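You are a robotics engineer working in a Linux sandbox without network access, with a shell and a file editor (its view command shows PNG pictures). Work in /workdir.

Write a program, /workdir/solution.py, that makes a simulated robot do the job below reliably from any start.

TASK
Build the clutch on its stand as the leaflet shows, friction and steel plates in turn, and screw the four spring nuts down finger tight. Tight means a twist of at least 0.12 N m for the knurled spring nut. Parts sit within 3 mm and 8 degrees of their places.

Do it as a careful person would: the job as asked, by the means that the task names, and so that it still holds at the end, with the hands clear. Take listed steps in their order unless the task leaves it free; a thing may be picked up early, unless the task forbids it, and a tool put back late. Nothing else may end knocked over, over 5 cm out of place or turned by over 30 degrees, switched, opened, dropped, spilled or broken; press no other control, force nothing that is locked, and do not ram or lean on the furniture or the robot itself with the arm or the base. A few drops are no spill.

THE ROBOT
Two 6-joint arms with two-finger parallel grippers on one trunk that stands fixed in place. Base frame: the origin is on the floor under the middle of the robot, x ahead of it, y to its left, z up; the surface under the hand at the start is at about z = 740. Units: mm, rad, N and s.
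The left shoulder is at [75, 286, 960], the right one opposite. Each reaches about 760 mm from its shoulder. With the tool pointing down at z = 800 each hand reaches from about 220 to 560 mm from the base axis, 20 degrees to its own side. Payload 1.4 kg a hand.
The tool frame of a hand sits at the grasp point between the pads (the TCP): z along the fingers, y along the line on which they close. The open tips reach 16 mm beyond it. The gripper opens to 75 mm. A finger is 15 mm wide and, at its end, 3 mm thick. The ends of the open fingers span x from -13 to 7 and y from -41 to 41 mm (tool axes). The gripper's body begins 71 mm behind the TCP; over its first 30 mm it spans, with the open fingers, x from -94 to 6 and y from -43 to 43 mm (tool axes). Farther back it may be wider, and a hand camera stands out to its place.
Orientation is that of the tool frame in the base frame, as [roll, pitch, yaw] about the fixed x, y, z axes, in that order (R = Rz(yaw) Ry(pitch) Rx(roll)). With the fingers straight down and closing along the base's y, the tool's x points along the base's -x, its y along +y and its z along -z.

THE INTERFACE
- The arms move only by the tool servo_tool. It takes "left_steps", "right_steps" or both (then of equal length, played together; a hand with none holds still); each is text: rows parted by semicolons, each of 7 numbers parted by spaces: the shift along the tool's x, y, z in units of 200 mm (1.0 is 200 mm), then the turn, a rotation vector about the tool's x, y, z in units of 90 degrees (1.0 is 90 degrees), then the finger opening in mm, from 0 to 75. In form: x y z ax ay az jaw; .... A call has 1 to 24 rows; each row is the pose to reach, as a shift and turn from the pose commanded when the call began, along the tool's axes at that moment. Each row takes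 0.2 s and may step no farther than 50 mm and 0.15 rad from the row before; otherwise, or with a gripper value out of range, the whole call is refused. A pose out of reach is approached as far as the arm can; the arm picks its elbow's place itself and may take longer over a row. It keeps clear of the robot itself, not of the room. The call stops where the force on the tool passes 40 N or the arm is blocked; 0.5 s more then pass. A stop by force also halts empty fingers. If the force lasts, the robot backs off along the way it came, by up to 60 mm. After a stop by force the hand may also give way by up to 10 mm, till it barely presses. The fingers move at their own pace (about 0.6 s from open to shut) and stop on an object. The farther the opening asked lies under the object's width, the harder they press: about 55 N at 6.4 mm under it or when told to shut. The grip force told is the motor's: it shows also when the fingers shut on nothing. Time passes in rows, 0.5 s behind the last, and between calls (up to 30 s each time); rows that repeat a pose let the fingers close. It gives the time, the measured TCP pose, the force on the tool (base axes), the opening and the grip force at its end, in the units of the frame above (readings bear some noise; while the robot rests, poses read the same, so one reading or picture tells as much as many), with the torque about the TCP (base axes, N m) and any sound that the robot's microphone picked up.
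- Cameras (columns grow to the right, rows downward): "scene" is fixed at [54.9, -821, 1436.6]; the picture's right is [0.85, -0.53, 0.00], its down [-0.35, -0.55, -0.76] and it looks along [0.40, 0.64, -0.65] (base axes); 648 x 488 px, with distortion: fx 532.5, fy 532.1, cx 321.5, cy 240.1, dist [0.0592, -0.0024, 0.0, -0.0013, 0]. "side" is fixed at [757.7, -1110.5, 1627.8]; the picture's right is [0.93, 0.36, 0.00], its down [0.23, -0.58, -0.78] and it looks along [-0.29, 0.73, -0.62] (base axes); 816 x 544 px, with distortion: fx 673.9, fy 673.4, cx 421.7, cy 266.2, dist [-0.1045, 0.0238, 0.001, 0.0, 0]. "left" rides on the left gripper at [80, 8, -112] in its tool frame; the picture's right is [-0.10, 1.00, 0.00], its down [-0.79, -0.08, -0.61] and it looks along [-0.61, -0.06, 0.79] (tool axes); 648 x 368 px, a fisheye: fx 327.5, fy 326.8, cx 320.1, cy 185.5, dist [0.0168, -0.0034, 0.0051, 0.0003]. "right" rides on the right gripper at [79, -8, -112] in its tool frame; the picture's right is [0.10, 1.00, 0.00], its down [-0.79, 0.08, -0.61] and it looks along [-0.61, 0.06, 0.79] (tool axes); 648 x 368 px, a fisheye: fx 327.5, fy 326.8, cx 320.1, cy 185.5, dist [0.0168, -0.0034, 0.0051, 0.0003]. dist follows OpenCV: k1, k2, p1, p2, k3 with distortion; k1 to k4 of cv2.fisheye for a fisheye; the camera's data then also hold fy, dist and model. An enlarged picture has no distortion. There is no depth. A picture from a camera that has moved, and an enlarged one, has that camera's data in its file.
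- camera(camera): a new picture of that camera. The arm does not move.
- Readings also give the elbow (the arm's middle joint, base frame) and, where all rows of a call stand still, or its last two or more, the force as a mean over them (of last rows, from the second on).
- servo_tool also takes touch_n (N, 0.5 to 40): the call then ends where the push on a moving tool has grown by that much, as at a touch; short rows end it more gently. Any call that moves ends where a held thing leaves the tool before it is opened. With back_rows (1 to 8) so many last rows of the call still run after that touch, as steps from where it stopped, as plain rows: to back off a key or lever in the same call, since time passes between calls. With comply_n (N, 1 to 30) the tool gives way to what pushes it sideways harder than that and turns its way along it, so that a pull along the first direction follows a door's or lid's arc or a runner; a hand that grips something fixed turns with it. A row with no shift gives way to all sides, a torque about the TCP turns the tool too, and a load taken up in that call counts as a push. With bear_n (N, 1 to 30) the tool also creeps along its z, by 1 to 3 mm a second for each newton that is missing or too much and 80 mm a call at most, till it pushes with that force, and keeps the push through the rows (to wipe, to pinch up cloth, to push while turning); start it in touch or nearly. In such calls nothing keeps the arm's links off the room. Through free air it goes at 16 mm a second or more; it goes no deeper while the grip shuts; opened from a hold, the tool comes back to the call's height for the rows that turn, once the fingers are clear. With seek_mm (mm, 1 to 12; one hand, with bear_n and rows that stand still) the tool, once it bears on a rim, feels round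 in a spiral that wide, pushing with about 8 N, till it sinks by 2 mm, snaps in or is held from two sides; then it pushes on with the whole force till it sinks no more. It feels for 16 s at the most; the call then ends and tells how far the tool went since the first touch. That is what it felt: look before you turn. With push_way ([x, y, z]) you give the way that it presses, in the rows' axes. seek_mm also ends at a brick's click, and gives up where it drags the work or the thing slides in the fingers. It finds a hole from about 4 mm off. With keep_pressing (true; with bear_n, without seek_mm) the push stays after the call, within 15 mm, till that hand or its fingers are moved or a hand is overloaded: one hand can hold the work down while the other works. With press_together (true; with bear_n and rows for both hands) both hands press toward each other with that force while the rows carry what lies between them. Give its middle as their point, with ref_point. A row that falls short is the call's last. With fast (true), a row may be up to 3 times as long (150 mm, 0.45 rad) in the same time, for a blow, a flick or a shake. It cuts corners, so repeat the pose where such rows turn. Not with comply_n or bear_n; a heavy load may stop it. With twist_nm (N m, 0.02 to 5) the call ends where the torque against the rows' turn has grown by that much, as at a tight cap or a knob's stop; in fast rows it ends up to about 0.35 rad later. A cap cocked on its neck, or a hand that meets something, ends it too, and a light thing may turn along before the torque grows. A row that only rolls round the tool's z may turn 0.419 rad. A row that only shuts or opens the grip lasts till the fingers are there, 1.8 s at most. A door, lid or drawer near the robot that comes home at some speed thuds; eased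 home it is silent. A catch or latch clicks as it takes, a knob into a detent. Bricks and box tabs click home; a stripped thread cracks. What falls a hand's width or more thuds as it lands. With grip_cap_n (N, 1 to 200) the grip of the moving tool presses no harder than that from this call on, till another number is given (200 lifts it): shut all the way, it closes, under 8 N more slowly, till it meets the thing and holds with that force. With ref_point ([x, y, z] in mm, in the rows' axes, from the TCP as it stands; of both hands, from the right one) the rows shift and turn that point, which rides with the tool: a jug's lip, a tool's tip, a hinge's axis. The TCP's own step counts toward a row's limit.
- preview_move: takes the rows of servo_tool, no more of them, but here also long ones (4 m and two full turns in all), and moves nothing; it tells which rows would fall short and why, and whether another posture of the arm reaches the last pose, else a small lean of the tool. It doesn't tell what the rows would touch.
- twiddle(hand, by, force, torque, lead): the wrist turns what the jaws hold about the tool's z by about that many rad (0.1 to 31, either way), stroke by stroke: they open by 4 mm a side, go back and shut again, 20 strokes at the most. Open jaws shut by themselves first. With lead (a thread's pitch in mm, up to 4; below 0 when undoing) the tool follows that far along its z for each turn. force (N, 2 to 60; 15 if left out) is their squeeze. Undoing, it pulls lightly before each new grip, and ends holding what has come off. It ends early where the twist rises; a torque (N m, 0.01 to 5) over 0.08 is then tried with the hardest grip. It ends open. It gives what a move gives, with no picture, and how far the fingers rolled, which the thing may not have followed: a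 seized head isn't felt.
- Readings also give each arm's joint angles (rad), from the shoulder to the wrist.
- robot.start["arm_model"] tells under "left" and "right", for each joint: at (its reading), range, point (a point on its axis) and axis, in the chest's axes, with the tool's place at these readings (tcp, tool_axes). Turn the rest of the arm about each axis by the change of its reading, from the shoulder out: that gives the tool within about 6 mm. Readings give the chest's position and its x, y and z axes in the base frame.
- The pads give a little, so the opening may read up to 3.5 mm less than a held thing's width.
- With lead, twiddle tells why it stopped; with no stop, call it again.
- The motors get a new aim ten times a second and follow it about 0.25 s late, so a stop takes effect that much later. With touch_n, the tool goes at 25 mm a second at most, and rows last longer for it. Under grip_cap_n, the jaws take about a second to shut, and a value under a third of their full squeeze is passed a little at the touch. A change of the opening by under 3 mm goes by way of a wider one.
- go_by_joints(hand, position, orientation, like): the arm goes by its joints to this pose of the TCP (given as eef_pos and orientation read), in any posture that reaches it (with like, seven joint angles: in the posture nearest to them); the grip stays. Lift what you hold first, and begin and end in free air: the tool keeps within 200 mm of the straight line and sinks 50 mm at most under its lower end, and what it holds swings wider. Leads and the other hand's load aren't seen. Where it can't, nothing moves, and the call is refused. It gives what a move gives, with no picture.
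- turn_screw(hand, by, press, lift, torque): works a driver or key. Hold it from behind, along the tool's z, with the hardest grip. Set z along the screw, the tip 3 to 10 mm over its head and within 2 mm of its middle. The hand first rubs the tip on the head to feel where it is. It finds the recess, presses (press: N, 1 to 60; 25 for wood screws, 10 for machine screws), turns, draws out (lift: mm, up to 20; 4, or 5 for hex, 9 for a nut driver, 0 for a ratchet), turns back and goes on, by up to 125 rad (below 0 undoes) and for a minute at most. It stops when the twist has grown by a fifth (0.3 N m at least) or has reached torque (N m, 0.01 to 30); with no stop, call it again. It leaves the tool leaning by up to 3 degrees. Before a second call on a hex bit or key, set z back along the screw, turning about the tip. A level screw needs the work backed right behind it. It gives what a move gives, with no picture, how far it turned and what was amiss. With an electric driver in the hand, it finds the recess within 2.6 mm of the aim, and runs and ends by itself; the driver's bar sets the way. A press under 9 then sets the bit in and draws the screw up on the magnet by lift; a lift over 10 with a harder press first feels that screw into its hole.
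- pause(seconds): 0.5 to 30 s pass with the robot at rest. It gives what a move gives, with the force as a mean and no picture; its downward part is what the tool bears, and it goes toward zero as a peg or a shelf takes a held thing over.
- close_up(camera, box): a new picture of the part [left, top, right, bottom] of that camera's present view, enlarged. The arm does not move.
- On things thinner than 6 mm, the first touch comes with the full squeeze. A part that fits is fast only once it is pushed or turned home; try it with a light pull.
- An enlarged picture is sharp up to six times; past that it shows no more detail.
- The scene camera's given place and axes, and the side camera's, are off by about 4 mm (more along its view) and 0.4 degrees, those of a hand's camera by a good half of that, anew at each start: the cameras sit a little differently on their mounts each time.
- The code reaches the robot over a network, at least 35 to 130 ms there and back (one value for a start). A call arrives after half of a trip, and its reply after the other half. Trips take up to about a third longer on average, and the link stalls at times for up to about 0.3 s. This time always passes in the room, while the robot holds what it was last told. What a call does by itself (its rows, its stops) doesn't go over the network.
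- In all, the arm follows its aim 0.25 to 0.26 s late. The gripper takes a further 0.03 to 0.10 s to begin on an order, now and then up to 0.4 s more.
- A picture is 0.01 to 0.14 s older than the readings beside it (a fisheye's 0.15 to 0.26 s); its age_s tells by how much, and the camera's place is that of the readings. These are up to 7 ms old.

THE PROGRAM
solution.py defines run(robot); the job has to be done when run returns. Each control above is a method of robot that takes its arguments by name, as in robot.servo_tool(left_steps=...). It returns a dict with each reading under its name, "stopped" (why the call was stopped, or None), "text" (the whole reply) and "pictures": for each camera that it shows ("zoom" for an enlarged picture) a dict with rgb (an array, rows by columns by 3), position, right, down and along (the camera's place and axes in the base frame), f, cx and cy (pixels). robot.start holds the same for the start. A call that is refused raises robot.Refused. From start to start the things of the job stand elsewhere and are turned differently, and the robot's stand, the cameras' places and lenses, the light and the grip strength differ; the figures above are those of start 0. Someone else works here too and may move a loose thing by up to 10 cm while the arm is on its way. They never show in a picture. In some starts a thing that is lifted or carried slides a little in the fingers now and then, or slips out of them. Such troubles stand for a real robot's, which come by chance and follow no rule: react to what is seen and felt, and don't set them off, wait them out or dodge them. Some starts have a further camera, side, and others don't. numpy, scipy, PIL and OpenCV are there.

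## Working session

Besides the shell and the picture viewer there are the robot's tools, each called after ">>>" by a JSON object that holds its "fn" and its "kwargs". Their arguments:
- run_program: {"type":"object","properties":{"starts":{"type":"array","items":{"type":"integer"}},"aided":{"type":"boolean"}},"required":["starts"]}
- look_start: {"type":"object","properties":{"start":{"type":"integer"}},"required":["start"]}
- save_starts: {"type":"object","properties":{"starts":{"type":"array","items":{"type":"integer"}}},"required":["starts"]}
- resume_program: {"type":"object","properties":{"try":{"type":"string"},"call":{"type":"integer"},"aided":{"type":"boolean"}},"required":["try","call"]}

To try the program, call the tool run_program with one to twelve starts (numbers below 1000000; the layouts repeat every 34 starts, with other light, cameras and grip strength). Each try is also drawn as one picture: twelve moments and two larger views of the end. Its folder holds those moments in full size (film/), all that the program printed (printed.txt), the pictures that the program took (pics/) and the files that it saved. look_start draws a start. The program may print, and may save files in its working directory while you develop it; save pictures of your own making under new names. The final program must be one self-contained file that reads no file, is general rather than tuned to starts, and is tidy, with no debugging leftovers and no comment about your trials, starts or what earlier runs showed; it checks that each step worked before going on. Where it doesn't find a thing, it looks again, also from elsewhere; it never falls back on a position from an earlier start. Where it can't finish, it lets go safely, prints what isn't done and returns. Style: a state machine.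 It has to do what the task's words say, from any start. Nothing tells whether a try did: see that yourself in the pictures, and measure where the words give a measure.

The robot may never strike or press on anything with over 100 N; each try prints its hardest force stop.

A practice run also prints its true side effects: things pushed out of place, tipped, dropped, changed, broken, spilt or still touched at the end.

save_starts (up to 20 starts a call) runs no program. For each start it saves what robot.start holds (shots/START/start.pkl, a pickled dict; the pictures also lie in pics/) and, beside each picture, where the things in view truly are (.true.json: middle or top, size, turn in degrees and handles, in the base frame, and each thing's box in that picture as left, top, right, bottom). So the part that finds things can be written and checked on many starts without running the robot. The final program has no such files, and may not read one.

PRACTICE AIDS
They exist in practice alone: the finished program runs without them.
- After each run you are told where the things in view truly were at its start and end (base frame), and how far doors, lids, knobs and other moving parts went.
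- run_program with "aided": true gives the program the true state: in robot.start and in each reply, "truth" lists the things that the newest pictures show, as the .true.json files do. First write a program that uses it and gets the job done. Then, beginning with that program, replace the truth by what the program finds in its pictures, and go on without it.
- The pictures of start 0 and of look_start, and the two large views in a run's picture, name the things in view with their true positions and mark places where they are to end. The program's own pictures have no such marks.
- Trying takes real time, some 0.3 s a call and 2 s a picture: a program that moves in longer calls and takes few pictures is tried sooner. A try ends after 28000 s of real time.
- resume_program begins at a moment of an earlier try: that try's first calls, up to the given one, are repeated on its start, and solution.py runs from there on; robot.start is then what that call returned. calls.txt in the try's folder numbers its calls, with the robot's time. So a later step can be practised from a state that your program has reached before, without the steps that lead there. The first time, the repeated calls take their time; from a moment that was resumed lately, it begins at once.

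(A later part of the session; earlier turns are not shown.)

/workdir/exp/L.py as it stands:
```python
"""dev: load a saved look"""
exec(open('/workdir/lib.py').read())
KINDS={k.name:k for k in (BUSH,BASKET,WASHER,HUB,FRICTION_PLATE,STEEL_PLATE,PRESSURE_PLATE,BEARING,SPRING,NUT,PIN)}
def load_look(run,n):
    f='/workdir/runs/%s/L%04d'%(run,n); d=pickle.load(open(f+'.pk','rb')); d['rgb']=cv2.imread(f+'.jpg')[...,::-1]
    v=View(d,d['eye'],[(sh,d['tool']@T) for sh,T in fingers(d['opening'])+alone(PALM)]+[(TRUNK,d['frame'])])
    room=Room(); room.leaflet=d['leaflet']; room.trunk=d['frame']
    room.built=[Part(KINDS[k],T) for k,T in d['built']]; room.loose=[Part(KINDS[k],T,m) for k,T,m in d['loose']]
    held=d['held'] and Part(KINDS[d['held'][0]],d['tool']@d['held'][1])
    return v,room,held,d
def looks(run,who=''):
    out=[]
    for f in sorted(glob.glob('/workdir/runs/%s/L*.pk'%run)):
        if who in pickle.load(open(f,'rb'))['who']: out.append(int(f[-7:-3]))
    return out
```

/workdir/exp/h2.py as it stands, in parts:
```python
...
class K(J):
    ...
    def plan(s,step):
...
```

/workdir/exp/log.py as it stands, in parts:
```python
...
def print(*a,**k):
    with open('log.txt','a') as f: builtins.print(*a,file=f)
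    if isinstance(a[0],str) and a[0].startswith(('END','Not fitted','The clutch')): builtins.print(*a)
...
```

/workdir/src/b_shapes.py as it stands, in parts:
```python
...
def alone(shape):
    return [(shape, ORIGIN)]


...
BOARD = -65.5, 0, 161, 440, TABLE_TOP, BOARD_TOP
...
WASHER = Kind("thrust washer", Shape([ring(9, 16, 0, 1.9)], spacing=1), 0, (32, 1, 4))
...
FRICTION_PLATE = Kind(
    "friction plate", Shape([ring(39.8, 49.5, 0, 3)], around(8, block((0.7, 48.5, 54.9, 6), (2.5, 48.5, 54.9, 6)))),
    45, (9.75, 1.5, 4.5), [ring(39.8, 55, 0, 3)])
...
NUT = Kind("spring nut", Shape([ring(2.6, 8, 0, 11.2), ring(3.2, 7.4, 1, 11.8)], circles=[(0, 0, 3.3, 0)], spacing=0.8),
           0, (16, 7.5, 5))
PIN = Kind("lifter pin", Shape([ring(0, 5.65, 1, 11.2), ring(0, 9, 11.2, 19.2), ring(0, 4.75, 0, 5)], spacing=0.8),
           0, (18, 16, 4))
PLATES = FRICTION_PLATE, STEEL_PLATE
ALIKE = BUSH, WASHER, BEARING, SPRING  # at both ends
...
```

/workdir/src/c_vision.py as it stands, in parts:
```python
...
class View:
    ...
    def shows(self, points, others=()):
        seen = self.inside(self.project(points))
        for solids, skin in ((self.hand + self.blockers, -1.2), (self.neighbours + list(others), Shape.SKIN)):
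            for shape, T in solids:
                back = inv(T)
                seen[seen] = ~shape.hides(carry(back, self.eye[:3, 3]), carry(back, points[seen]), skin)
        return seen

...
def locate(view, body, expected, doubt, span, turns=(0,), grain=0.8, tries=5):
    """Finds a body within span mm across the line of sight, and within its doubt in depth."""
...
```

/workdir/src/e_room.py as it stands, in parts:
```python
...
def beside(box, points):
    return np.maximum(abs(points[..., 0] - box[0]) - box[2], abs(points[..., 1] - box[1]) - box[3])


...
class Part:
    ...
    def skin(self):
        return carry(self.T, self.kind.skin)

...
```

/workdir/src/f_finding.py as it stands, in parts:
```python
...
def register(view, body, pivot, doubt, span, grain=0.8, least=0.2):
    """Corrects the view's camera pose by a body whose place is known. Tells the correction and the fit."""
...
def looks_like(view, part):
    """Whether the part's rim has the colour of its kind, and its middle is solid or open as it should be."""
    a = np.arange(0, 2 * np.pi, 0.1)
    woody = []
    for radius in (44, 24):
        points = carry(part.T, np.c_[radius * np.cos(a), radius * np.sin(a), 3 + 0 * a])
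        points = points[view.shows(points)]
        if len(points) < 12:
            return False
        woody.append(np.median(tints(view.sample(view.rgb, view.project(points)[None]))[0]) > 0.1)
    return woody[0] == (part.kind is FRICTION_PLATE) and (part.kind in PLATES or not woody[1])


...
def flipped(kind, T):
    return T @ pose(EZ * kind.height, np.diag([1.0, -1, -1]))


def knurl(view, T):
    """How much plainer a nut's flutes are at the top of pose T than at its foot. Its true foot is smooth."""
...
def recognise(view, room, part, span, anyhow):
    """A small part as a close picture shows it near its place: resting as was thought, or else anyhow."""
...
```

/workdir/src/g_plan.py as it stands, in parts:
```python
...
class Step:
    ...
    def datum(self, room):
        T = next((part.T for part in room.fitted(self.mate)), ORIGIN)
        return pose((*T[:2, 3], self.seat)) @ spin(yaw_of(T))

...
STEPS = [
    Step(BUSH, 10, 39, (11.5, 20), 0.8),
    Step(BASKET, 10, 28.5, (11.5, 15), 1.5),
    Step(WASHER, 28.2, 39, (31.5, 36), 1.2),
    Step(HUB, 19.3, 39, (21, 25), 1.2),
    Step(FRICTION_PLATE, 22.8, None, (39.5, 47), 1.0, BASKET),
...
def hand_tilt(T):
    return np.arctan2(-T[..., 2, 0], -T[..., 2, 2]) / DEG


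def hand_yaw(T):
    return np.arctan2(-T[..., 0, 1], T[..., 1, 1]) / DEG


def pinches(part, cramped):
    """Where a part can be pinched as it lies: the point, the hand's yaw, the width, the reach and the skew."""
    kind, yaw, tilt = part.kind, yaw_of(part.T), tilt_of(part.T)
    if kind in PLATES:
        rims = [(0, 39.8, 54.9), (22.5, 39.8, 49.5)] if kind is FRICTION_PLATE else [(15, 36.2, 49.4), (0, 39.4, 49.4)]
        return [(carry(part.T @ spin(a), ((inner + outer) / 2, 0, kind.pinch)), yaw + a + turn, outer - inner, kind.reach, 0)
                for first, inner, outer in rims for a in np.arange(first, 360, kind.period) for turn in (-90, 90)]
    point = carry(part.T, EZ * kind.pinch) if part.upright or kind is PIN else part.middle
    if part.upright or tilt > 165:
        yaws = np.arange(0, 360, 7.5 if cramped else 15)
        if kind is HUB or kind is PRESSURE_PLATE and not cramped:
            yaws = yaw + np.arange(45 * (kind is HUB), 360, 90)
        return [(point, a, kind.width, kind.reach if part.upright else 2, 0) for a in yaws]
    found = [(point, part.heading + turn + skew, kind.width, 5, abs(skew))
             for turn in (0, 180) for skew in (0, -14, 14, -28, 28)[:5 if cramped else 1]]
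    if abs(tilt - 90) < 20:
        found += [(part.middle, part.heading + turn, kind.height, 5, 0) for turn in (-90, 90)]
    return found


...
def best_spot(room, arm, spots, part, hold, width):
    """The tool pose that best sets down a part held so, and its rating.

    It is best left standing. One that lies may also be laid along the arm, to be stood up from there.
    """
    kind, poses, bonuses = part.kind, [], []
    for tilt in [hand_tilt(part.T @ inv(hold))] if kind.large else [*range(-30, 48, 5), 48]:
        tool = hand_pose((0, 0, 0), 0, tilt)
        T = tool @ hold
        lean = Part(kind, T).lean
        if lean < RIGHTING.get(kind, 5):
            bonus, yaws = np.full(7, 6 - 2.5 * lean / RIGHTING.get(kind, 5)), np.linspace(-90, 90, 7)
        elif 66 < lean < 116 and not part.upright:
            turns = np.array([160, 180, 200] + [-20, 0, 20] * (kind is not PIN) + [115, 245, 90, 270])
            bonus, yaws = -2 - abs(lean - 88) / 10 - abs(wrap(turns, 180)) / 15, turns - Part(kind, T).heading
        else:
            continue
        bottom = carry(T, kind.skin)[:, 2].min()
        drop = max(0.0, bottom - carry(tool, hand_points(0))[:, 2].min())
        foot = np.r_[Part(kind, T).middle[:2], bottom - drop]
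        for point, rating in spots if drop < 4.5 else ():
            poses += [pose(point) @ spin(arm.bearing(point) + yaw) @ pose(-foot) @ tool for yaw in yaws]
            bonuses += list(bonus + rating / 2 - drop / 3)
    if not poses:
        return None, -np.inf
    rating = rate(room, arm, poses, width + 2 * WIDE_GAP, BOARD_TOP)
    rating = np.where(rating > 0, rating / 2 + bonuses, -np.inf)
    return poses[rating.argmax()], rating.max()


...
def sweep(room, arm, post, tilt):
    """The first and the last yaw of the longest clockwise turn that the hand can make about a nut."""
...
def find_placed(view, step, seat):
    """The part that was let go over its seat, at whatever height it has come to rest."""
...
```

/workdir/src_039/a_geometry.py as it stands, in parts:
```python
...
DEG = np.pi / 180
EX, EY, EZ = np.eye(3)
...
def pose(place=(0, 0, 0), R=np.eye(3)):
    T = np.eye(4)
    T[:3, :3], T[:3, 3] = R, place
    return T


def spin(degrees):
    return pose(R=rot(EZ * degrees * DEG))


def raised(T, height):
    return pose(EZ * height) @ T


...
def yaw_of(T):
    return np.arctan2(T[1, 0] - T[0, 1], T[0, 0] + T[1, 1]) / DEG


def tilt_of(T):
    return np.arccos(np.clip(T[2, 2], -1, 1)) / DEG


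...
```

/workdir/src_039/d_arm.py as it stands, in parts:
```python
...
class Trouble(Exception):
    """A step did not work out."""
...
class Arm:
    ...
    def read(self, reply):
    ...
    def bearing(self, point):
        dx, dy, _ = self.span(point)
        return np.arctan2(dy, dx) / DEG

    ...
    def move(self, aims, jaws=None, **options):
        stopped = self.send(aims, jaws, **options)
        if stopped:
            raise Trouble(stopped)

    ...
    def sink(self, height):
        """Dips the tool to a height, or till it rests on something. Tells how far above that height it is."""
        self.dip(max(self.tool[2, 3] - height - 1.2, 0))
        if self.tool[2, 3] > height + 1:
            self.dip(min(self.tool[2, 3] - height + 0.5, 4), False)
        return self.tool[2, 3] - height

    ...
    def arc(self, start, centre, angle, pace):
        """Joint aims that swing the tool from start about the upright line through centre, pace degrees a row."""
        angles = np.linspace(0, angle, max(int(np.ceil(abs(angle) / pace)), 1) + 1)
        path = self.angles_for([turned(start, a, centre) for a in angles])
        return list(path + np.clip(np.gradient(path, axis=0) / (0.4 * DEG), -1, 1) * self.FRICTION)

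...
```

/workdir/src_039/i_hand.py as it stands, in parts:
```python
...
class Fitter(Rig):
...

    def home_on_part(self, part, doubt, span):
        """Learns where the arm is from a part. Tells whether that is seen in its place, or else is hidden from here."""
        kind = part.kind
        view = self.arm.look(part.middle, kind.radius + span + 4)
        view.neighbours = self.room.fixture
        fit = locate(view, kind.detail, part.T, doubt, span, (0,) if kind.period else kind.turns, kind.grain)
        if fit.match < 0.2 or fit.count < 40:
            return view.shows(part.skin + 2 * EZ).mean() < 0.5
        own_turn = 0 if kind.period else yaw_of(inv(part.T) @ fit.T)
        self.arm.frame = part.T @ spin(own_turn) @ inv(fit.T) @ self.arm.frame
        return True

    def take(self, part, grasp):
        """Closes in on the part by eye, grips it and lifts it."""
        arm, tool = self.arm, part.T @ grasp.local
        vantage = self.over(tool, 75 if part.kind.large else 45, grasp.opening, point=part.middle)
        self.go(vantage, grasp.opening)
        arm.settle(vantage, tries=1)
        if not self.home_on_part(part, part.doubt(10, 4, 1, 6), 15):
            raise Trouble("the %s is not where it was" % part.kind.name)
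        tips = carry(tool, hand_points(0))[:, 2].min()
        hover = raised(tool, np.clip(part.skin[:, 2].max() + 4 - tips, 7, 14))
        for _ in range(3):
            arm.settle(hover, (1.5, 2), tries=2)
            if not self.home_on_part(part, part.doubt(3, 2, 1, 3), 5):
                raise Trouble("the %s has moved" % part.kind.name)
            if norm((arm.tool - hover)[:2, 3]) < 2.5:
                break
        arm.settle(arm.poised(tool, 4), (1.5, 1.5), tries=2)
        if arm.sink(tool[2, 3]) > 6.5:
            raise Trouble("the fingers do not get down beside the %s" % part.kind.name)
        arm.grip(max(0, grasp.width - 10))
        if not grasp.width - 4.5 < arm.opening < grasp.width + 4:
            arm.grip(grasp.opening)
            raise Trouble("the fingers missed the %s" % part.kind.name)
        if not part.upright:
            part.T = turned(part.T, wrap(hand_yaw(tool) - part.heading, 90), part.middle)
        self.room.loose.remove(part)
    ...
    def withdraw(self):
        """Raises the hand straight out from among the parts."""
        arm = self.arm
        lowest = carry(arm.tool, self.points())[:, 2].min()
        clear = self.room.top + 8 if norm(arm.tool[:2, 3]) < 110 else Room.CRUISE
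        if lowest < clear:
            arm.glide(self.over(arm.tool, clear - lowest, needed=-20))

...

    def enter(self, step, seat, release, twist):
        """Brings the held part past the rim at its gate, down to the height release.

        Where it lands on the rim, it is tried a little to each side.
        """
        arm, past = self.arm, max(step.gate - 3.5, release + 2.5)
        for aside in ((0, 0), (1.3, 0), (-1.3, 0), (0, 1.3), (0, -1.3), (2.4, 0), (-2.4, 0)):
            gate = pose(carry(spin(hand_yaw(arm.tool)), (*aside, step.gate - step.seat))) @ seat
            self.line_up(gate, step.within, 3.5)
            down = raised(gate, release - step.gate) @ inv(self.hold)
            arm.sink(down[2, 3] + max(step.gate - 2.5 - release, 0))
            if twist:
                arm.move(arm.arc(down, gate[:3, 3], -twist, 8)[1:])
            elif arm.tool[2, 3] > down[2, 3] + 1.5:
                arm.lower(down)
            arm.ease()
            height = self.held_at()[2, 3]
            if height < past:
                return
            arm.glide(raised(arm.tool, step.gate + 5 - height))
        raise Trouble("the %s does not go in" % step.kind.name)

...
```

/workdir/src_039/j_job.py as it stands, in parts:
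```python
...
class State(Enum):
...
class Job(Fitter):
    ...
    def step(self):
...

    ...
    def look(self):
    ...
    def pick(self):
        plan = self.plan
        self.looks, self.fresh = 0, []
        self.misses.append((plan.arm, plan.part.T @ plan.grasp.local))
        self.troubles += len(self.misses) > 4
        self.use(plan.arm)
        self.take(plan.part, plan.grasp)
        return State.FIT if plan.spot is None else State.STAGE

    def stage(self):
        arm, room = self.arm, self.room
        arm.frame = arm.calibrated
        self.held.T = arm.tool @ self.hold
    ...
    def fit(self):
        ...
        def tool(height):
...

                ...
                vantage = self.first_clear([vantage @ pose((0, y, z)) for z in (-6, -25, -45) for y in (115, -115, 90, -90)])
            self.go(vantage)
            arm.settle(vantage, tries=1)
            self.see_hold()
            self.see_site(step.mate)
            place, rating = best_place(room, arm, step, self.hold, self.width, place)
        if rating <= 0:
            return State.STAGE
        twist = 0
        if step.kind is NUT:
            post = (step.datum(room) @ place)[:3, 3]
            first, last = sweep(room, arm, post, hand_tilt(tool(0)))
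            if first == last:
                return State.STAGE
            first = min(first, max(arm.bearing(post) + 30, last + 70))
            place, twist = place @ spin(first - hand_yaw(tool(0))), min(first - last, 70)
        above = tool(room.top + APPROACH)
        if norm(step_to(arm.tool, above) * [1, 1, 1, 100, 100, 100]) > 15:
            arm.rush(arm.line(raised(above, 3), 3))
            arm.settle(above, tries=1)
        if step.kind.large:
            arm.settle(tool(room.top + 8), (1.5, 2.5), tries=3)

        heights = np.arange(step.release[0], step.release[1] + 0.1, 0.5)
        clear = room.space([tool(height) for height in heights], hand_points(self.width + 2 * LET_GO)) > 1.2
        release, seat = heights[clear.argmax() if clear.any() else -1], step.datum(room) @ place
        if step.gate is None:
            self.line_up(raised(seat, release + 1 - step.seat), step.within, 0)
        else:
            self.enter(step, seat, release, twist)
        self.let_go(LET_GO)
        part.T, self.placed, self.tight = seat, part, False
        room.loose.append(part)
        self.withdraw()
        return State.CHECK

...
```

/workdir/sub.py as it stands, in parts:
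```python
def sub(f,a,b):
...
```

```bash
cd /workdir; sed -n 185,239p src/b_shapes.py; cat > /tmp/e1.py <<'P'
from sub import sub
sub('src/f_finding.py', '''    return woody[0] == (part.kind is FRICTION_PLATE) and (part.kind in PLATES or not woody[1])
''','''    rim, middle = woody
    if part.kind in PLATES:
        return rim == (part.kind is FRICTION_PLATE) and (middle or beside(BOARD, part.middle) > -25)
    return not rim and not middle
''')
sub('src/i_hand.py', '''    def home_on_part(self, part, doubt, span):
        """Learns where the arm is from a part. Tells whether that is seen in its place, or else is hidden from here."""
        kind = part.kind
        view = self.arm.look(part.middle, kind.radius + span + 4)
        view.neighbours = self.room.fixture
        fit = locate(view, kind.detail, part.T, doubt, span, (0,) if kind.period else kind.turns, kind.grain)
        if fit.match < 0.2 or fit.count < 40:
            return view.shows(part.skin + 2 * EZ).mean() < 0.5
        own_turn = 0 if kind.period else yaw_of(inv(part.T) @ fit.T)
        self.arm.frame = part.T @ spin(own_turn) @ inv(fit.T) @ self.arm.frame
        return True

    def take(self, part, grasp):
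        """Closes in on the part by eye, grips it and lifts it."""
''','''    def home_on_part(self, part, first):
        """Learns where the arm is from a part, unless that is hidden. Tells whether it rests as it was thought to."""
        arm, kind, span = self.arm, part.kind, 15 if first else 5
        view = arm.look(part.middle, kind.radius + span + 4)
        view.neighbours = self.room.fixture
        if kind.large or kind is WASHER:
            doubt = part.doubt(10, 4, 1, 6) if first else part.doubt(3, 2, 1, 3)
            fit = locate(view, kind.detail, part.T, doubt, span, grain=kind.grain)
            seen = Part(kind, fit.T) if fit.match > 0.2 and fit.count >= 40 else None
        else:
            seen = recognise(view, self.room, part, span, first)
        if seen is None:
            if view.shows(part.skin + 2 * EZ).mean() > 0.5:
                raise Trouble("the %s is not where it was" % kind.name)
            return True
        if kind in ALIKE and seen.T[:3, 2] @ part.T[:3, 2] < 0:
            seen.T = flipped(kind, seen.T)
        if seen.T[:3, 2] @ part.T[:3, 2] < np.cos(14 * DEG):
            part.T = seen.T
            return False
        swing = spin((part.heading - seen.heading) * (15 < tilt_of(part.T) < 165))
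        correction = part.T @ inv(seen.T) if kind.large else pose(part.middle) @ swing @ pose(-seen.middle)
        arm.frame = correction @ arm.frame
        return True

    def take(self, part, grasp):
        """Closes in on the part by eye, grips it and lifts it. Leaves it if it turns out to rest otherwise."""
''')
sub('src/i_hand.py', '''        if not self.home_on_part(part, part.doubt(10, 4, 1, 6), 15):
            raise Trouble("the %s is not where it was" % part.kind.name)
''','''        if not self.home_on_part(part, True):
            return
''')
sub('src/i_hand.py', '''            if not self.home_on_part(part, part.doubt(3, 2, 1, 3), 5):
                raise Trouble("the %s has moved" % part.kind.name)
''','''            if not self.home_on_part(part, False):
                return
''')
sub('src/i_hand.py', '''        if arm.sink(tool[2, 3]) > 6.5:''','''        if arm.sink(tool[2, 3]) > (6.5 if part.kind.large else 4):''')
sub('src/j_job.py', '''        self.take(plan.part, plan.grasp)
        return''','''        self.take(plan.part, plan.grasp)
        if not self.held:
            self.fresh = [plan.part]
            self.withdraw()
            return State.CHOOSE
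        return''')
sub('src/g_plan.py', '''        return [(point, a, kind.width, kind.reach if part.upright else 2, 0) for a in yaws]
''','''        reach = kind.reach if part.upright else min(kind.reach, point[2] - part.skin[:, 2].min() - 1.3)
        return [(point, a, kind.width, reach, 0) for a in yaws]
''')
sub('src/g_plan.py', "[-20, 0, 20] * (kind is not PIN)", "[-20, 0, 20] * (kind in ALIKE)")
# nut: no starting twist
sub('src/i_hand.py', "def enter(self, step, seat, release, twist):", "def enter(self, step, seat, release):")
sub('src/i_hand.py', '''            if twist:
                arm.move(arm.arc(down, gate[:3, 3], -twist, 8)[1:])
            elif arm.tool''','''            if arm.tool''')
sub('src/j_job.py', '''        twist = 0
        if step.kind is NUT:
            post = (step.datum(room) @ place)[:3, 3]
            first, last = sweep(room, arm, post, hand_tilt(tool(0)))
            if first == last:
                return State.STAGE
            first = min(first, max(arm.bearing(post) + 30, last + 70))
            place, twist = place @ spin(first - hand_yaw(tool(0))), min(first - last, 70)
''','')
sub('src/j_job.py', "self.enter(step, seat, release, twist)", "self.enter(step, seat, release)")
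P
python3 /tmp/e1.py; python3 exp/r14.py src 2>&1 | cut -c1-250
```

```text
POSTS = [(18.75, 18.75), (18.75, -18.75), (-18.75, 18.75), (-18.75, -18.75)]
PITCH = 1    # of the studs on the hub's posts
FLUTES = 24  # round a nut
FINGER = finger_shape()
PALM = Shape(blocks=[block((-100, -94, 10, 75), (-53, -94, 10, 75))])
SHELF = 0, 0, 164, 434, 798, 860  # the robot's own shelf, on which its arms stand, in its base frame
TRUNK = Shape(blocks=[cuboid(*np.add(SHELF, (0, 0, 6, 6, 0, 0)))], spacing=100)
STAND = Shape(
    [ring(0, 20.8, 0, 10), ring(0, 8.4, 10, 29.7)],
    [block((-12, -60.65, 60.65, 60.65), (0, -59.85, 59.85, 59.85)),
     block((29.7, -5.9, 5.9, 5.9), (38.6, -5.9, 5.9, 5.9), (42.5, -3.1, 3.1, 3.1))],
    spacing=3)

# The stand's board, with the rails, pegs and block that are made to hold the parts.
BOARD_TOP, TABLE_TOP, RAIL_TOP = -16, -26, -9.5
BOARD = -65.5, 0, 161, 440, TABLE_TOP, BOARD_TOP
BLOCK = -188, -112.5, 14.5, 14.5, BOARD_TOP, -3
RAILS = [(x, y + side, 51, 3.2, BOARD_TOP, RAIL_TOP) for side in (-26, 26)
         for x, y in ((14.5, 215), (14.5, 360), (-142.5, 360), (14.5, -360), (-142.5, -360))]
PEGS = [ring(0, 4, BOARD_TOP, RAIL_TOP, -120, y) for y in (-66.5, -22, 22, 66.5)]
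PEDESTAL = ring(0, 14, BOARD_TOP, -9, -187.5, 112.5)
TRAY = Shape(PEGS, [cuboid(*box) for box in [BOARD, BLOCK] + RAILS], [(*BLOCK[:2], 6, BLOCK[5])], spacing=3)

BUSH = Kind("bush", Shape(tube(8.9, 12.06, 0, 18.1, 1, 0.7), spacing=1), 0, (24, 11, 6))
BASKET = Kind("basket", basket_shape(), 45, (32, 15, 4.5),
              [ring(0, 58.5, 0, 6.5), ring(0, 16, 0, 18.3), ring(51, 55.2, 0, 29)])
WASHER = Kind("thrust washer", Shape([ring(9, 16, 0, 1.9)], spacing=1), 0, (32, 1, 4))
HUB = Kind("hub", hub_shape(), 90, (62, 34, 9),
           [ring(0, 49.75, 0, 3.75), ring(0, 38.3, 0, 18.5)]
           + [ring(0, radius, 0, top, *post) for post in POSTS for radius, top in ((4.5, 41), (3, 52.5))])
FRICTION_PLATE = Kind(
    "friction plate", Shape([ring(39.8, 49.5, 0, 3)], around(8, block((0.7, 48.5, 54.9, 6), (2.5, 48.5, 54.9, 6)))),
    45, (9.75, 1.5, 4.5), [ring(39.8, 55, 0, 3)])
STEEL_PLATE = Kind("steel plate", steel_plate_shape(), 30, (13, 0.8, 4.2), [ring(36.3, 49.5, 0, 2)], turns=(0, 15))
PRESSURE_PLATE = Kind("pressure plate", pressure_plate_shape(), 90, (35, 14.5, 4.5),
                      [ring(0, 49.5, 0, 6), ring(0, 17.5, 0, 17)])
BEARING = Kind(
    "release bearing",
    Shape(tube(6.05, 14, 0, 8, 0.35, 0.4), circles=[(0, 0, r, z) for r in (8.25, 12) for z in (0, 8)], spacing=1),
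    0, (28, 6, 3.5))
SPRING = Kind("spring", Shape([ring(5.45, 7.3, 0.7, 19.3)], spacing=0.8), 0, (14.6, 10.5, 5.5), [ring(0, 7.3, 0, 20)],
              Coil(6.5, 0.9, (0, 0.3, 5.3, 5.6), (0.9, 0.9, 19.1, 19.1)), range(0, 360, 30))
NUT = Kind("spring nut", Shape([ring(2.6, 8, 0, 11.2), ring(3.2, 7.4, 1, 11.8)], circles=[(0, 0, 3.3, 0)], spacing=0.8),
           0, (16, 7.5, 5))
PIN = Kind("lifter pin", Shape([ring(0, 5.65, 1, 11.2), ring(0, 9, 11.2, 19.2), ring(0, 4.75, 0, 5)], spacing=0.8),
           0, (18, 16, 4))
PLATES = FRICTION_PLATE, STEEL_PLATE
ALIKE = BUSH, WASHER, BEARING, SPRING  # at both ends


def fingers(opening):
    side = pose(EY * opening / 2)
    return [(FINGER, side), (FINGER, np.diag([1.0, -1, 1, 1]) @ side)]
34 8 nuts 4 MISS clutch hub[-205. -221.]
35 8 nuts 4
36 8 nuts 4
38 8 nuts 4
41 8 nuts 4
42 8 nuts 4
43 8 nuts 4
49 8 nuts 4
51 8 nuts 4 EXTRA spring[104. 231. -16.] m0.58
54 8 nuts 4 MISS release bearing[-176. -450.]
63 8 nuts 4 MISS bronze bush[-221.  -28.]
67 8 nuts 4
```

```bash
cd /workdir; for r in 63 38 41 43 51 54; do echo $r $(grep "placed m" runs/039_start$r/log.txt | tail -3 | cut -c1-150); done; ./lg 039_start63 1138 1260 170 | head -60
```

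```text
63 L1087 placed m=0.57 n=263 [ 0.3 0. 5.8 -0.5 -0.1 0. ] L1138 placed m=0.56 n=216 [ 0.3 -0.1 0. 0.1 -0. -0.1] L1179 placed m=0.42 n=134 [ 0.4 1.6 0.4 0.4 -0.2 -0.1] TRUE [-1. 1. 55.9] y-4 t180
38 L902 placed m=0.59 n=263 [ 0.3 0.5 6.3 0.4 -0.3 -0. ] L947 placed m=0.58 n=196 [ 0.2 0.3 -0.2 0.5 0.2 -0.1] L994 placed m=0.56 n=94 [-0.2 0.1 -0.7 0.4 0.7 -0. ] TRUE [-1. -1. 44.9] y40 t0
41 L1139 placed m=0.46 n=190 [ 0.7 0.3 -0. 0.8 -0.4 -0. ] L1217 placed m=0.28 n=118 [-3.5 2.6 1.3 6.1 -1.9 0.3] TRUE [ 0. 0. 44.9] y-69 t0 L1219 placed m=0.39 n=88 [ 0.3 0.2 -0.3 -1. -1.9 -0. ] TRUE [ 0. 0. 44.9] y-69 t0
43 L884 placed m=0.45 n=264 [ 0.3 0.1 5.4 0.1 -0.2 0. ] L928 placed m=0.42 n=194 [ 0.5 0.1 -0.2 0.2 -1.3 -0. ] L963 placed m=0.45 n=89 [ 0.3 -0.2 -0.7 -0.3 0.4 -0. ] TRUE [ 0. 0. 44.9] y-14 t0
51 L934 placed m=0.49 n=264 [ 0.6 0.5 5.1 0.5 -0. -0. ] L981 placed m=0.48 n=188 [ 0.6 0.2 -0.5 0.2 -0.1 -0. ] L1011 placed m=0.47 n=92 [-0.2 0.2 -0.7 0.6 0.8 -0. ] TRUE [ 0. -1. 44.9] y106 t0
54 L1303 placed m=0.48 n=197 [ 0.7 -0.2 0.2 0.2 -0.6 0. ] L1316 placed m=0.47 n=198 [ 0.7 -0.2 0.3 0.4 -0.9 -0.1] L1348 placed m=0.45 n=92 [-0.3 0. -1.9 0.6 0.5 -0. ] TRUE [-1. 0. 44.9] y38 t0
 L1138 see_site<check m=0.31 n=2562 [-0.7 0.9 1.3 -0.2 -0. 0. ]
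 mate basket [-0.2 -1.1 -3.3] [-1. 0. 9.5] y-93 t0 hub [0.4 0.1 -3.7] [0. 1. 19.8] y-94 t0 releas [0.4 0.1 -3.7] [-1. 0. 47.] y97 t0
 L1138 placed m=0.56 n=216 [0.3 -0.1 0. 0.1 -0. -0.1]
[1138] t2079 w4968 #19 LOOK right lifter_pin[-252. -164. -16.] t180 y-32 m0.43 r14 yaw 75 tilt 45 w18 stage TRUE [-252. -163. -25.1] y-93 t180
 L1140 look<advance m=0.52 n=187 [-1.3 2.8 -3.5 -0. -1.3 0. ]
 L1140 found lifter_pin[-254. -167. -17.] t0 y-3 m0.57
[1140] t2083 w4973 #19 PICK right lifter_pin[-254. -167. -17.] t0 y-3 m0.57 r27 yaw 45 tilt 30 w18 TRUE [-252. -163. -25.1] y-93 t180
 L1143 part m=0.14 n=169 [-0.7 0.1 -2.8]
Pick: the lifter pin is not where it was
[1143] t2088 w4977 #19 RECOVER
[1144] t2091 w4979 #19 LOOK right lifter_pin[-254. -167. -17.] t0 y-3 m0.57 r26 yaw 75 tilt 30 w18 TRUE [-252. -163. -25.1] y-93 t180
 L1146 look<advance m=0.49 n=191 [-1. 3.1 -3.6 -0.1 -0.8 -0. ]
 L1146 found lifter_pin[-255. -168. -17.] t0 y3 m0.56
[1146] t2094 w4982 #19 PICK right lifter_pin[-255. -168. -17.] t0 y3 m0.56 r26 yaw 75 tilt 30 w18 TRUE [-252. -163. -25.1] y-93 t180
 L1149 part m=0.13 n=169 [0.4 -0.7 -2.9]
Pick: the lifter pin is not where it was
[1149] t2099 w4987 #19 RECOVER
[1150] t2102 w4989 #19 LOOK right lifter_pin[-255. -168. -17.] t0 y3 m0.56 r26 yaw -45 tilt 30 w18 TRUE [-252. -163. -25.1] y-93 t180
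 L1152 look<advance m=0.50 n=144 [0.8 0.6 -5.9 0. -1.1 0.1]
 L1152 found lifter_pin[-257. -162. -17.] t0 y-3 m0.59
[1152] t2107 w4994 #19 PICK right lifter_pin[-257. -162. -17.] t0 y-3 m0.59 r26 yaw -45 tilt 30 w18 TRUE [-252. -163. -25.1] y-93 t180
 L1155 part m=0.31 n=171 [2.3 -0.4 -2.9]
 L1157 part m=0.36 n=174 [-0.1 -0.4 0.1]
 sink left -1.3 [-2. -1. 6.3]
 L1164 hold [-0.5 -0.5 -0.2 -0.2 0.9 -0. ] tilt 1.3 open 16.4 sq 42 TRUE [-254. -163. 16.9] y-94 t179
[1164] t2125 w5011 #19 FIT
 L1167 hold [0.8 -1.4 -0.2 -2.5 -1. -0. ] tilt 2.6 open 16.4 sq 42 TRUE [-3. -3. 88.8] y-4 t179
 L1168 see_site<fit m=0.39 n=2377 [-0.9 1.8 2.1 0.1 -0. -0. ] held [-1.4 -4.5 77.9] TRUE [-3. -3. 88.8] y-4 t179
 mate basket [-0.2 -1. -3.4] [-1. 0. 9.5] y-93 t0 hub [0.3 0.1 -3.6] [0. 1. 19.8] y-94 t0 releas [-0.8 -0.7 -3.6] [-1. 0. 47.] y97 t0
 L1171 line_up<enter m=0.36 n=2312 [0.3 -0.8 -0. -0. 0. -0. ] held [-0.1 0.1 59.4] TRUE [-2. 0. 69.8] y-4 t177
 lined up [-0.8 -0.7 55.2] [0.6 0.7 4.2 0.2 -0.4 -0. ]
 sink left -2.4 [-1.9 -0.4 -0.5]
 lower left [1.7 1.4 1.6] [2.5 0.8 -0.1]
 L1175 enter<fit m=0.35 n=2365 [-0.2 0.2 -0. 0.1 0. -0. ] held [1.3 0.7 48.5] TRUE [-1. 1. 58.9] y-4 t177
 let go at [1.3 0.7 48.5] tilt 0 [2.2 0.5 -1. ]
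[1177] t2146 w5037 #19 CHECK
 L1179 see_site<check m=0.37 n=2498 [0.8 0.3 3.1 0.5 -0.3 -0. ]
 mate basket [-0.3 -0.9 -3.3] [-1. 0. 9.5] y-93 t0 hub [0.3 0.1 -3.7] [0. 1. 19.8] y-94 t0 releas [-0.7 -0.7 -3.7] [-1. 0. 47.] y97 t0
 L1179 placed m=0.42 n=134 [0.4 1.6 0.4 0.4 -0.2 -0.1] TRUE [-1. 1. 55.9] y-4 t180
[1179] t2149 w5041 #20 FINISH
The clutch is built and its four nuts are tight.
END built 20 calls 1181 t 2155 wall 5045 cpu 210
```

```bash
cd /workdir; cat > exp/r15.py <<'P'
exec(open('/workdir/exp/L.py').read())
ims=[]
for r,n in (('63',1179),('38',994),('41',1217),('41',1219),('43',963),('51',1011),('54',1348)):
    v,room,held,d=load_look('039_start'+r,n)
    register(v,room.assembly,25*EZ,(5,5,4,1,1,0.1),10)
    step=STEPS[-1]; seat=step.datum(room); v.neighbours=room.assembly
    f=find_placed(v,step,seat)
    T=flipped(PIN,raised(f.T,11.2))
    g=locate(v,alone(PIN.shape),T,[3,3,3,3,3,4],5,(0,),tries=3)
    print(r,n,'right %.2f %d'%(f.match,f.count),f.T[:3,3],'flipped %.2f %d'%(g.match,g.count),g.T[:3,3])
# nuts
for run in sorted(glob.glob('runs/039_*')):
    out=[]; st=''; tight=False
    for l in open(run+'/log.txt'):
        if l.startswith('['):
            w=l.split(); prev,st,k=st,w[4],int(w[3][1:])
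        m=re.match(r'\s+L(\d+) placed m=([\d.]+) n=\d+ \[(.*?)\]',l)
        if m and 15<=k<19:
            n=int(m[1]); v,room,held,d=load_look(run[5:],n)
            register(v,room.assembly,25*EZ,(5,5,4,1,1,0.1),10); v.neighbours=room.assembly
            p=[p for p in room.loose if p.on_stand and p.kind is NUT][-1]; seat=raised(p.T,60.5-p.T[2,3])
            f=find_placed(v,STEPS[15],seat)
            out.append('%d%s z%.1f k%.2f'%(n,'T' if prev=='SCREW' else '',f.T[2,3],knurl(v,f.T)))
    print(run[14:],'; '.join(out[:24]))
P
sed -i '1a import re' exp/r15.py; python3 exp/r15.py
```

```text
63 1179 right 0.42 133 [-0.45  0.89 44.49] flipped 0.44 212 [ 0.95  0.65 73.57]
38 994 right 0.57 92 [-0.13 -0.81 43.42] flipped 0.24 215 [-0.45 -1.45 74.05]
41 1217 right 0.28 118 [-4.07  2.06 45.6 ] flipped 0.18 206 [-8.09 -0.88 71.38]
41 1219 right 0.38 91 [ 0.09 -0.47 43.73] flipped 0.19 214 [ 1.87 -2.23 73.51]
43 963 right 0.45 90 [-0.54 -0.24 43.41] flipped 0.19 206 [-5.16  1.6  68.58]
51 1011 right 0.47 92 [-0.59 -1.   43.41] flipped 0.21 214 [ 0.38 -1.26 73.26]
54 1348 right 0.45 90 [-0.32  0.05 42.14] flipped 0.19 202 [-5.33  1.69 67.96]
34 569 z66.5 k0.40; 610T z62.7 k0.38; 653 z67.5 k0.68; 697T z61.2 k1.08; 750 z66.5 k0.63; 795T z61.6 k1.52; 1083 z61.5 k-0.23; 1109T z62.2 k-0.68
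35 852 z66.7 k0.13; 915T z59.4 k0.76; 964 z66.5 k0.27; 1017T z60.8 k0.79; 1060 z66.3 k0.69; 1109T z60.6 k1.04; 1857 z60.7 k-0.99; 1892 z72.9 k-0.50; 1894 z65.3 k-0.09; 1896 z60.3 k0.28
36 
38 602 z66.3 k0.44; 644T z62.4 k0.89; 676 z66.5 k1.14; 718T z61.4 k0.99; 785 z67.5 k0.57; 827T z61.0 k1.29; 902 z66.7 k0.84; 947T z60.6 k0.84
41 763 z67.2 k1.01; 812T z62.9 k0.64; 846 z66.6 k0.66; 891T z61.6 k0.66; 953 z67.0 k0.18; 1013 z61.0 k0.48; 1027 z61.1 k0.38; 1041 z60.8 k0.15; 1054T z61.0 k0.98; 1086 z65.7 k0.01; 1139T z60.6 k0.42
42 
43 643 z65.8 k0.94; 683T z61.3 k0.95; 715 z67.2 k0.71; 759T z60.8 k1.10; 789 z67.2 k0.31; 831T z61.4 k0.98; 884 z66.0 k1.02; 928T z60.7 k0.79
49 700 z65.8 k0.78; 743T z61.8 k0.59; 772 z66.5 k0.77; 815T z61.0 k0.49; 849 z66.5 k0.92; 891T z61.0 k1.19; 923 z61.6 k-1.09; 952T z61.6 k-1.25; 980T z61.6 k-1.30; 1009T z61.9 k-1.18; 1038T z61.4 k-0.99; 1066T z61.9 k-1.44; 1091T z61.8 k-1.18; 1117T z61.7 k-0.89; 1144T z61.7 k-1.07; 1178T z61.5 k-1.69; 1205T z61.7 k-0.94; 1237T z61.5 k-0.86; 1268T z61.6 k-1.08; 1298T z61.7 k-1.16; 1328T z61.5 k-1.11
51 638 z67.1 k1.01; 680T z60.8 k0.68; 717 z65.9 k1.33; 761T z61.3 k1.43; 823 z66.5 k0.14; 875T z61.4 k0.90; 934 z66.2 k0.73; 981T z60.5 k1.26
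54 858 z67.4 k0.30; 903T z63.1 k1.33; 948 z66.4 k-0.72; 1001 z61.1 k0.76; 1019T z61.2 k0.13; 1099 z66.9 k0.90; 1142 z61.2 k0.65; 1156 z61.3 k0.33; 1172T z61.6 k0.65; 1246 z66.9 k0.99; 1303 z61.2 k1.41; 1316T z60.7 k1.15
63 679 z67.3 k0.16; 728T z61.1 k1.35; 782 z66.9 k-0.68; 836 z61.6 k0.55; 849 z61.3 k0.12; 868T z61.5 k0.68; 1007 z66.8 k0.89; 1052T z61.9 k0.97; 1087 z66.3 k0.90; 1138T z61.3 k0.75
67 
```

```bash
cd /workdir; grep -h "stopped:" runs/039_*/log.txt | sed 's/.*stopped: //; s/[0-9.]\+/N/g' | sort | uniq -c; ./lg 039_start41 953 1056 150 | grep -v "L[0-9]\|mate" | head -70
```

```text
      1 stopped in row N (left hand): the held thing left the tool; the commanded pose is now the measured one
      1 stopped in row N (right hand): the force on the tool passed its limit at N N (the readings are from after the stop); the commanded pose is now the measured one
     14 stopped in row N (right hand): the held thing left the tool; the commanded pose is now the measured one
     33 stopped in row N (right hand): the torque grew by the amount asked; the commanded pose is now the measured one
[953] t1817 w3885 #17 SCREW
 stroke jaw 14 None yaw -29 of 60..-30 [-0.5 0.3 -0. ] open 15.1 sq 14 tz 0.03 [-2.7 -2.1 -0.3]
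 stroke jaw 14 None yaw -29 of 60..-30 [0.2 -0. 1. ] open 15.1 sq 14 tz 0.02 [-3.7 -2.1 0.3]
 stroke jaw 14 None yaw -30 of 60..-30 [0.4 -0.5 1.4] open 15.1 sq 13 tz 0.04 [-3.9 -2.8 0.3]
 stroke jaw 14 None yaw -30 of 60..-30 [0. 0.2 2.2] open 15.1 sq 14 tz 0.05 [-4.1 -1.8 0.3]
 stroke jaw 14 None yaw -29 of 60..-30 [0.5 -0.1 2.2] open 15.0 sq 14 tz 0.03 [-3. -1.8 -0.5]
 stroke jaw 14 None yaw -30 of 60..-30 [0.5 0.2 2.1] open 15.0 sq 14 tz 0.06 [-4.5 -1.8 -0.7]
 stroke jaw 14 None yaw -29 of 60..-30 [-0.7 0.5 1.3] open 15.2 sq 14 tz 0.04 [-3.6 -0.9 -0.1]
 stroke jaw 14 None yaw -30 of 60..-30 [-0.2 -0. 2.5] open 15.1 sq 15 tz 0.02 [-3.7 -1.7 0. ]
 stroke jaw 14 None yaw -29 of 60..-30 [0.3 -0.1 2.4] open 15.1 sq 14 tz 0.04 [-1.5 -2.6 -0.1]
 stroke jaw 14 None yaw -29 of 60..-30 [0.2 -0.3 1.6] open 15.1 sq 16 tz 0.04 [-3.6 -3. -0.4]
 stroke jaw 14 None yaw -29 of 60..-30 [-0.4 0.3 4.5] open 15.1 sq 16 tz 0.01 [-3.8 -2.1 0. ]
 stroke jaw 14 None yaw -30 of 60..-30 [-0.1 -0.2 1.8] open 15.2 sq 15 tz 0.03 [-3.7 -2.6 0.4]
 stroke jaw 14 None yaw -30 of 60..-30 [-0.8 0.8 1.8] open 15.2 sq 16 tz 0.04 [-3. -1.2 0.3]
 stroke jaw 14 None yaw -29 of 60..-30 [0.4 0.5 0.6] open 15.2 sq 16 tz 0.08 [-0.5 -0.2 -0.7]
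 stroke jaw 14 None yaw -30 of 60..-30 [0.6 0.1 1.9] open 15.2 sq 15 tz 0.02 [-3. -1.1 0.6]
 stroke jaw 14 None yaw -29 of 60..-30 [-1. 0.7 1.7] open 15.2 sq 15 tz 0.04 [-3.6 -2.3 0. ]
 stroke jaw 14 None yaw -29 of 60..-30 [-1. 0.6 2.3] open 15.2 sq 16 tz 0.00 [-4.6 -2.1 -0.3]
 stroke jaw 14 None yaw -29 of 60..-30 [-0.1 0.3 2. ] open 15.1 sq 15 tz 0.04 [-2.7 -2.6 -1. ]
 stroke jaw 14 None yaw -29 of 60..-30 [-1. 0.6 0.9] open 15.1 sq 15 tz 0.08 [-4. -2.6 0.2]
 stroke jaw 14 None yaw -29 of 60..-30 [-0.6 -0. 1.9] open 15.1 sq 15 tz 0.02 [-3.3 -2.1 0.4]
 stroke jaw 14 None yaw -30 of 60..-30 [-0.3 0.1 1. ] open 15.1 sq 15 tz 0.00 [-2.7 -2.3 -0.3]
 stroke jaw 14 None yaw -29 of 60..-30 [-0.6 -0.7 1.3] open 15.1 sq 15 tz 0.06 [-4.6 -2.5 -0.3]
 stroke jaw 14 None yaw -29 of 60..-30 [-1.1 0.3 1.6] open 15.2 sq 15 tz 0.04 [-3.8 -1.9 -0.6]
 stroke jaw 14 None yaw -29 of 60..-30 [-0.3 -0.1 1. ] open 15.1 sq 15 tz 0.04 [-3. -1.3 -0.6]
 [1009] stopped: stopped in row 7 (right hand): the held thing left the tool; the commanded pose is now the measured one
 stroke jaw 14 stopped in row 7 (right hand): the held thing left the tool; the commanded pose is now the measured one yaw -15 of 60..-30 [9.9 -1.1 4.
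Screw: the hand met something while it turned the nut
[1009] t1950 w4201 #17 RECOVER
[1011] t1954 w4204 #17 CHECK
[1013] t1956 w4207 #17 SCREW
 [1023] stopped: stopped in row 7 (right hand): the held thing left the tool; the commanded pose is now the measured one
 stroke jaw 14 stopped in row 7 (right hand): the held thing left the tool; the commanded pose is now the measured one yaw -8 of 61..-29 [9.9 0.6 6.1]
Screw: the hand met something while it turned the nut
[1023] t1976 w4229 #17 RECOVER
[1025] t1979 w4233 #17 CHECK
[1027] t1981 w4236 #17 SCREW
 [1037] stopped: stopped in row 7 (right hand): the held thing left the tool; the commanded pose is now the measured one
 stroke jaw 14 stopped in row 7 (right hand): the held thing left the tool; the commanded pose is now the measured one yaw -8 of 61..-29 [10.3 0.2 7. 
Screw: the hand met something while it turned the nut
[1037] t2000 w4260 #17 RECOVER
[1039] t2004 w4265 #17 CHECK
[1041] t2006 w4268 #17 SCREW
 [1050] stopped: stopped in row 6 (right hand): the torque grew by the amount asked; the commanded pose is now the measured one
 stroke jaw 0 stopped in row 6 (right hand): the torque grew by the amount asked; the commanded pose is now the measured one yaw 43 of 61..-29 [1.3 0.
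[1052] t2027 w4371 #17 CHECK
[1054] t2030 w4377 #18 LOOK right spring_nut[-155. -93. -7.] t27 y-175 m0.64 r21 yaw 5 tilt 15 w16 stage
[1056] t2035 w4383 #18 PICK right spring_nut[-156. -93. -10.] t0 y0 m0.56 r27 yaw -0 tilt 30 w16
```

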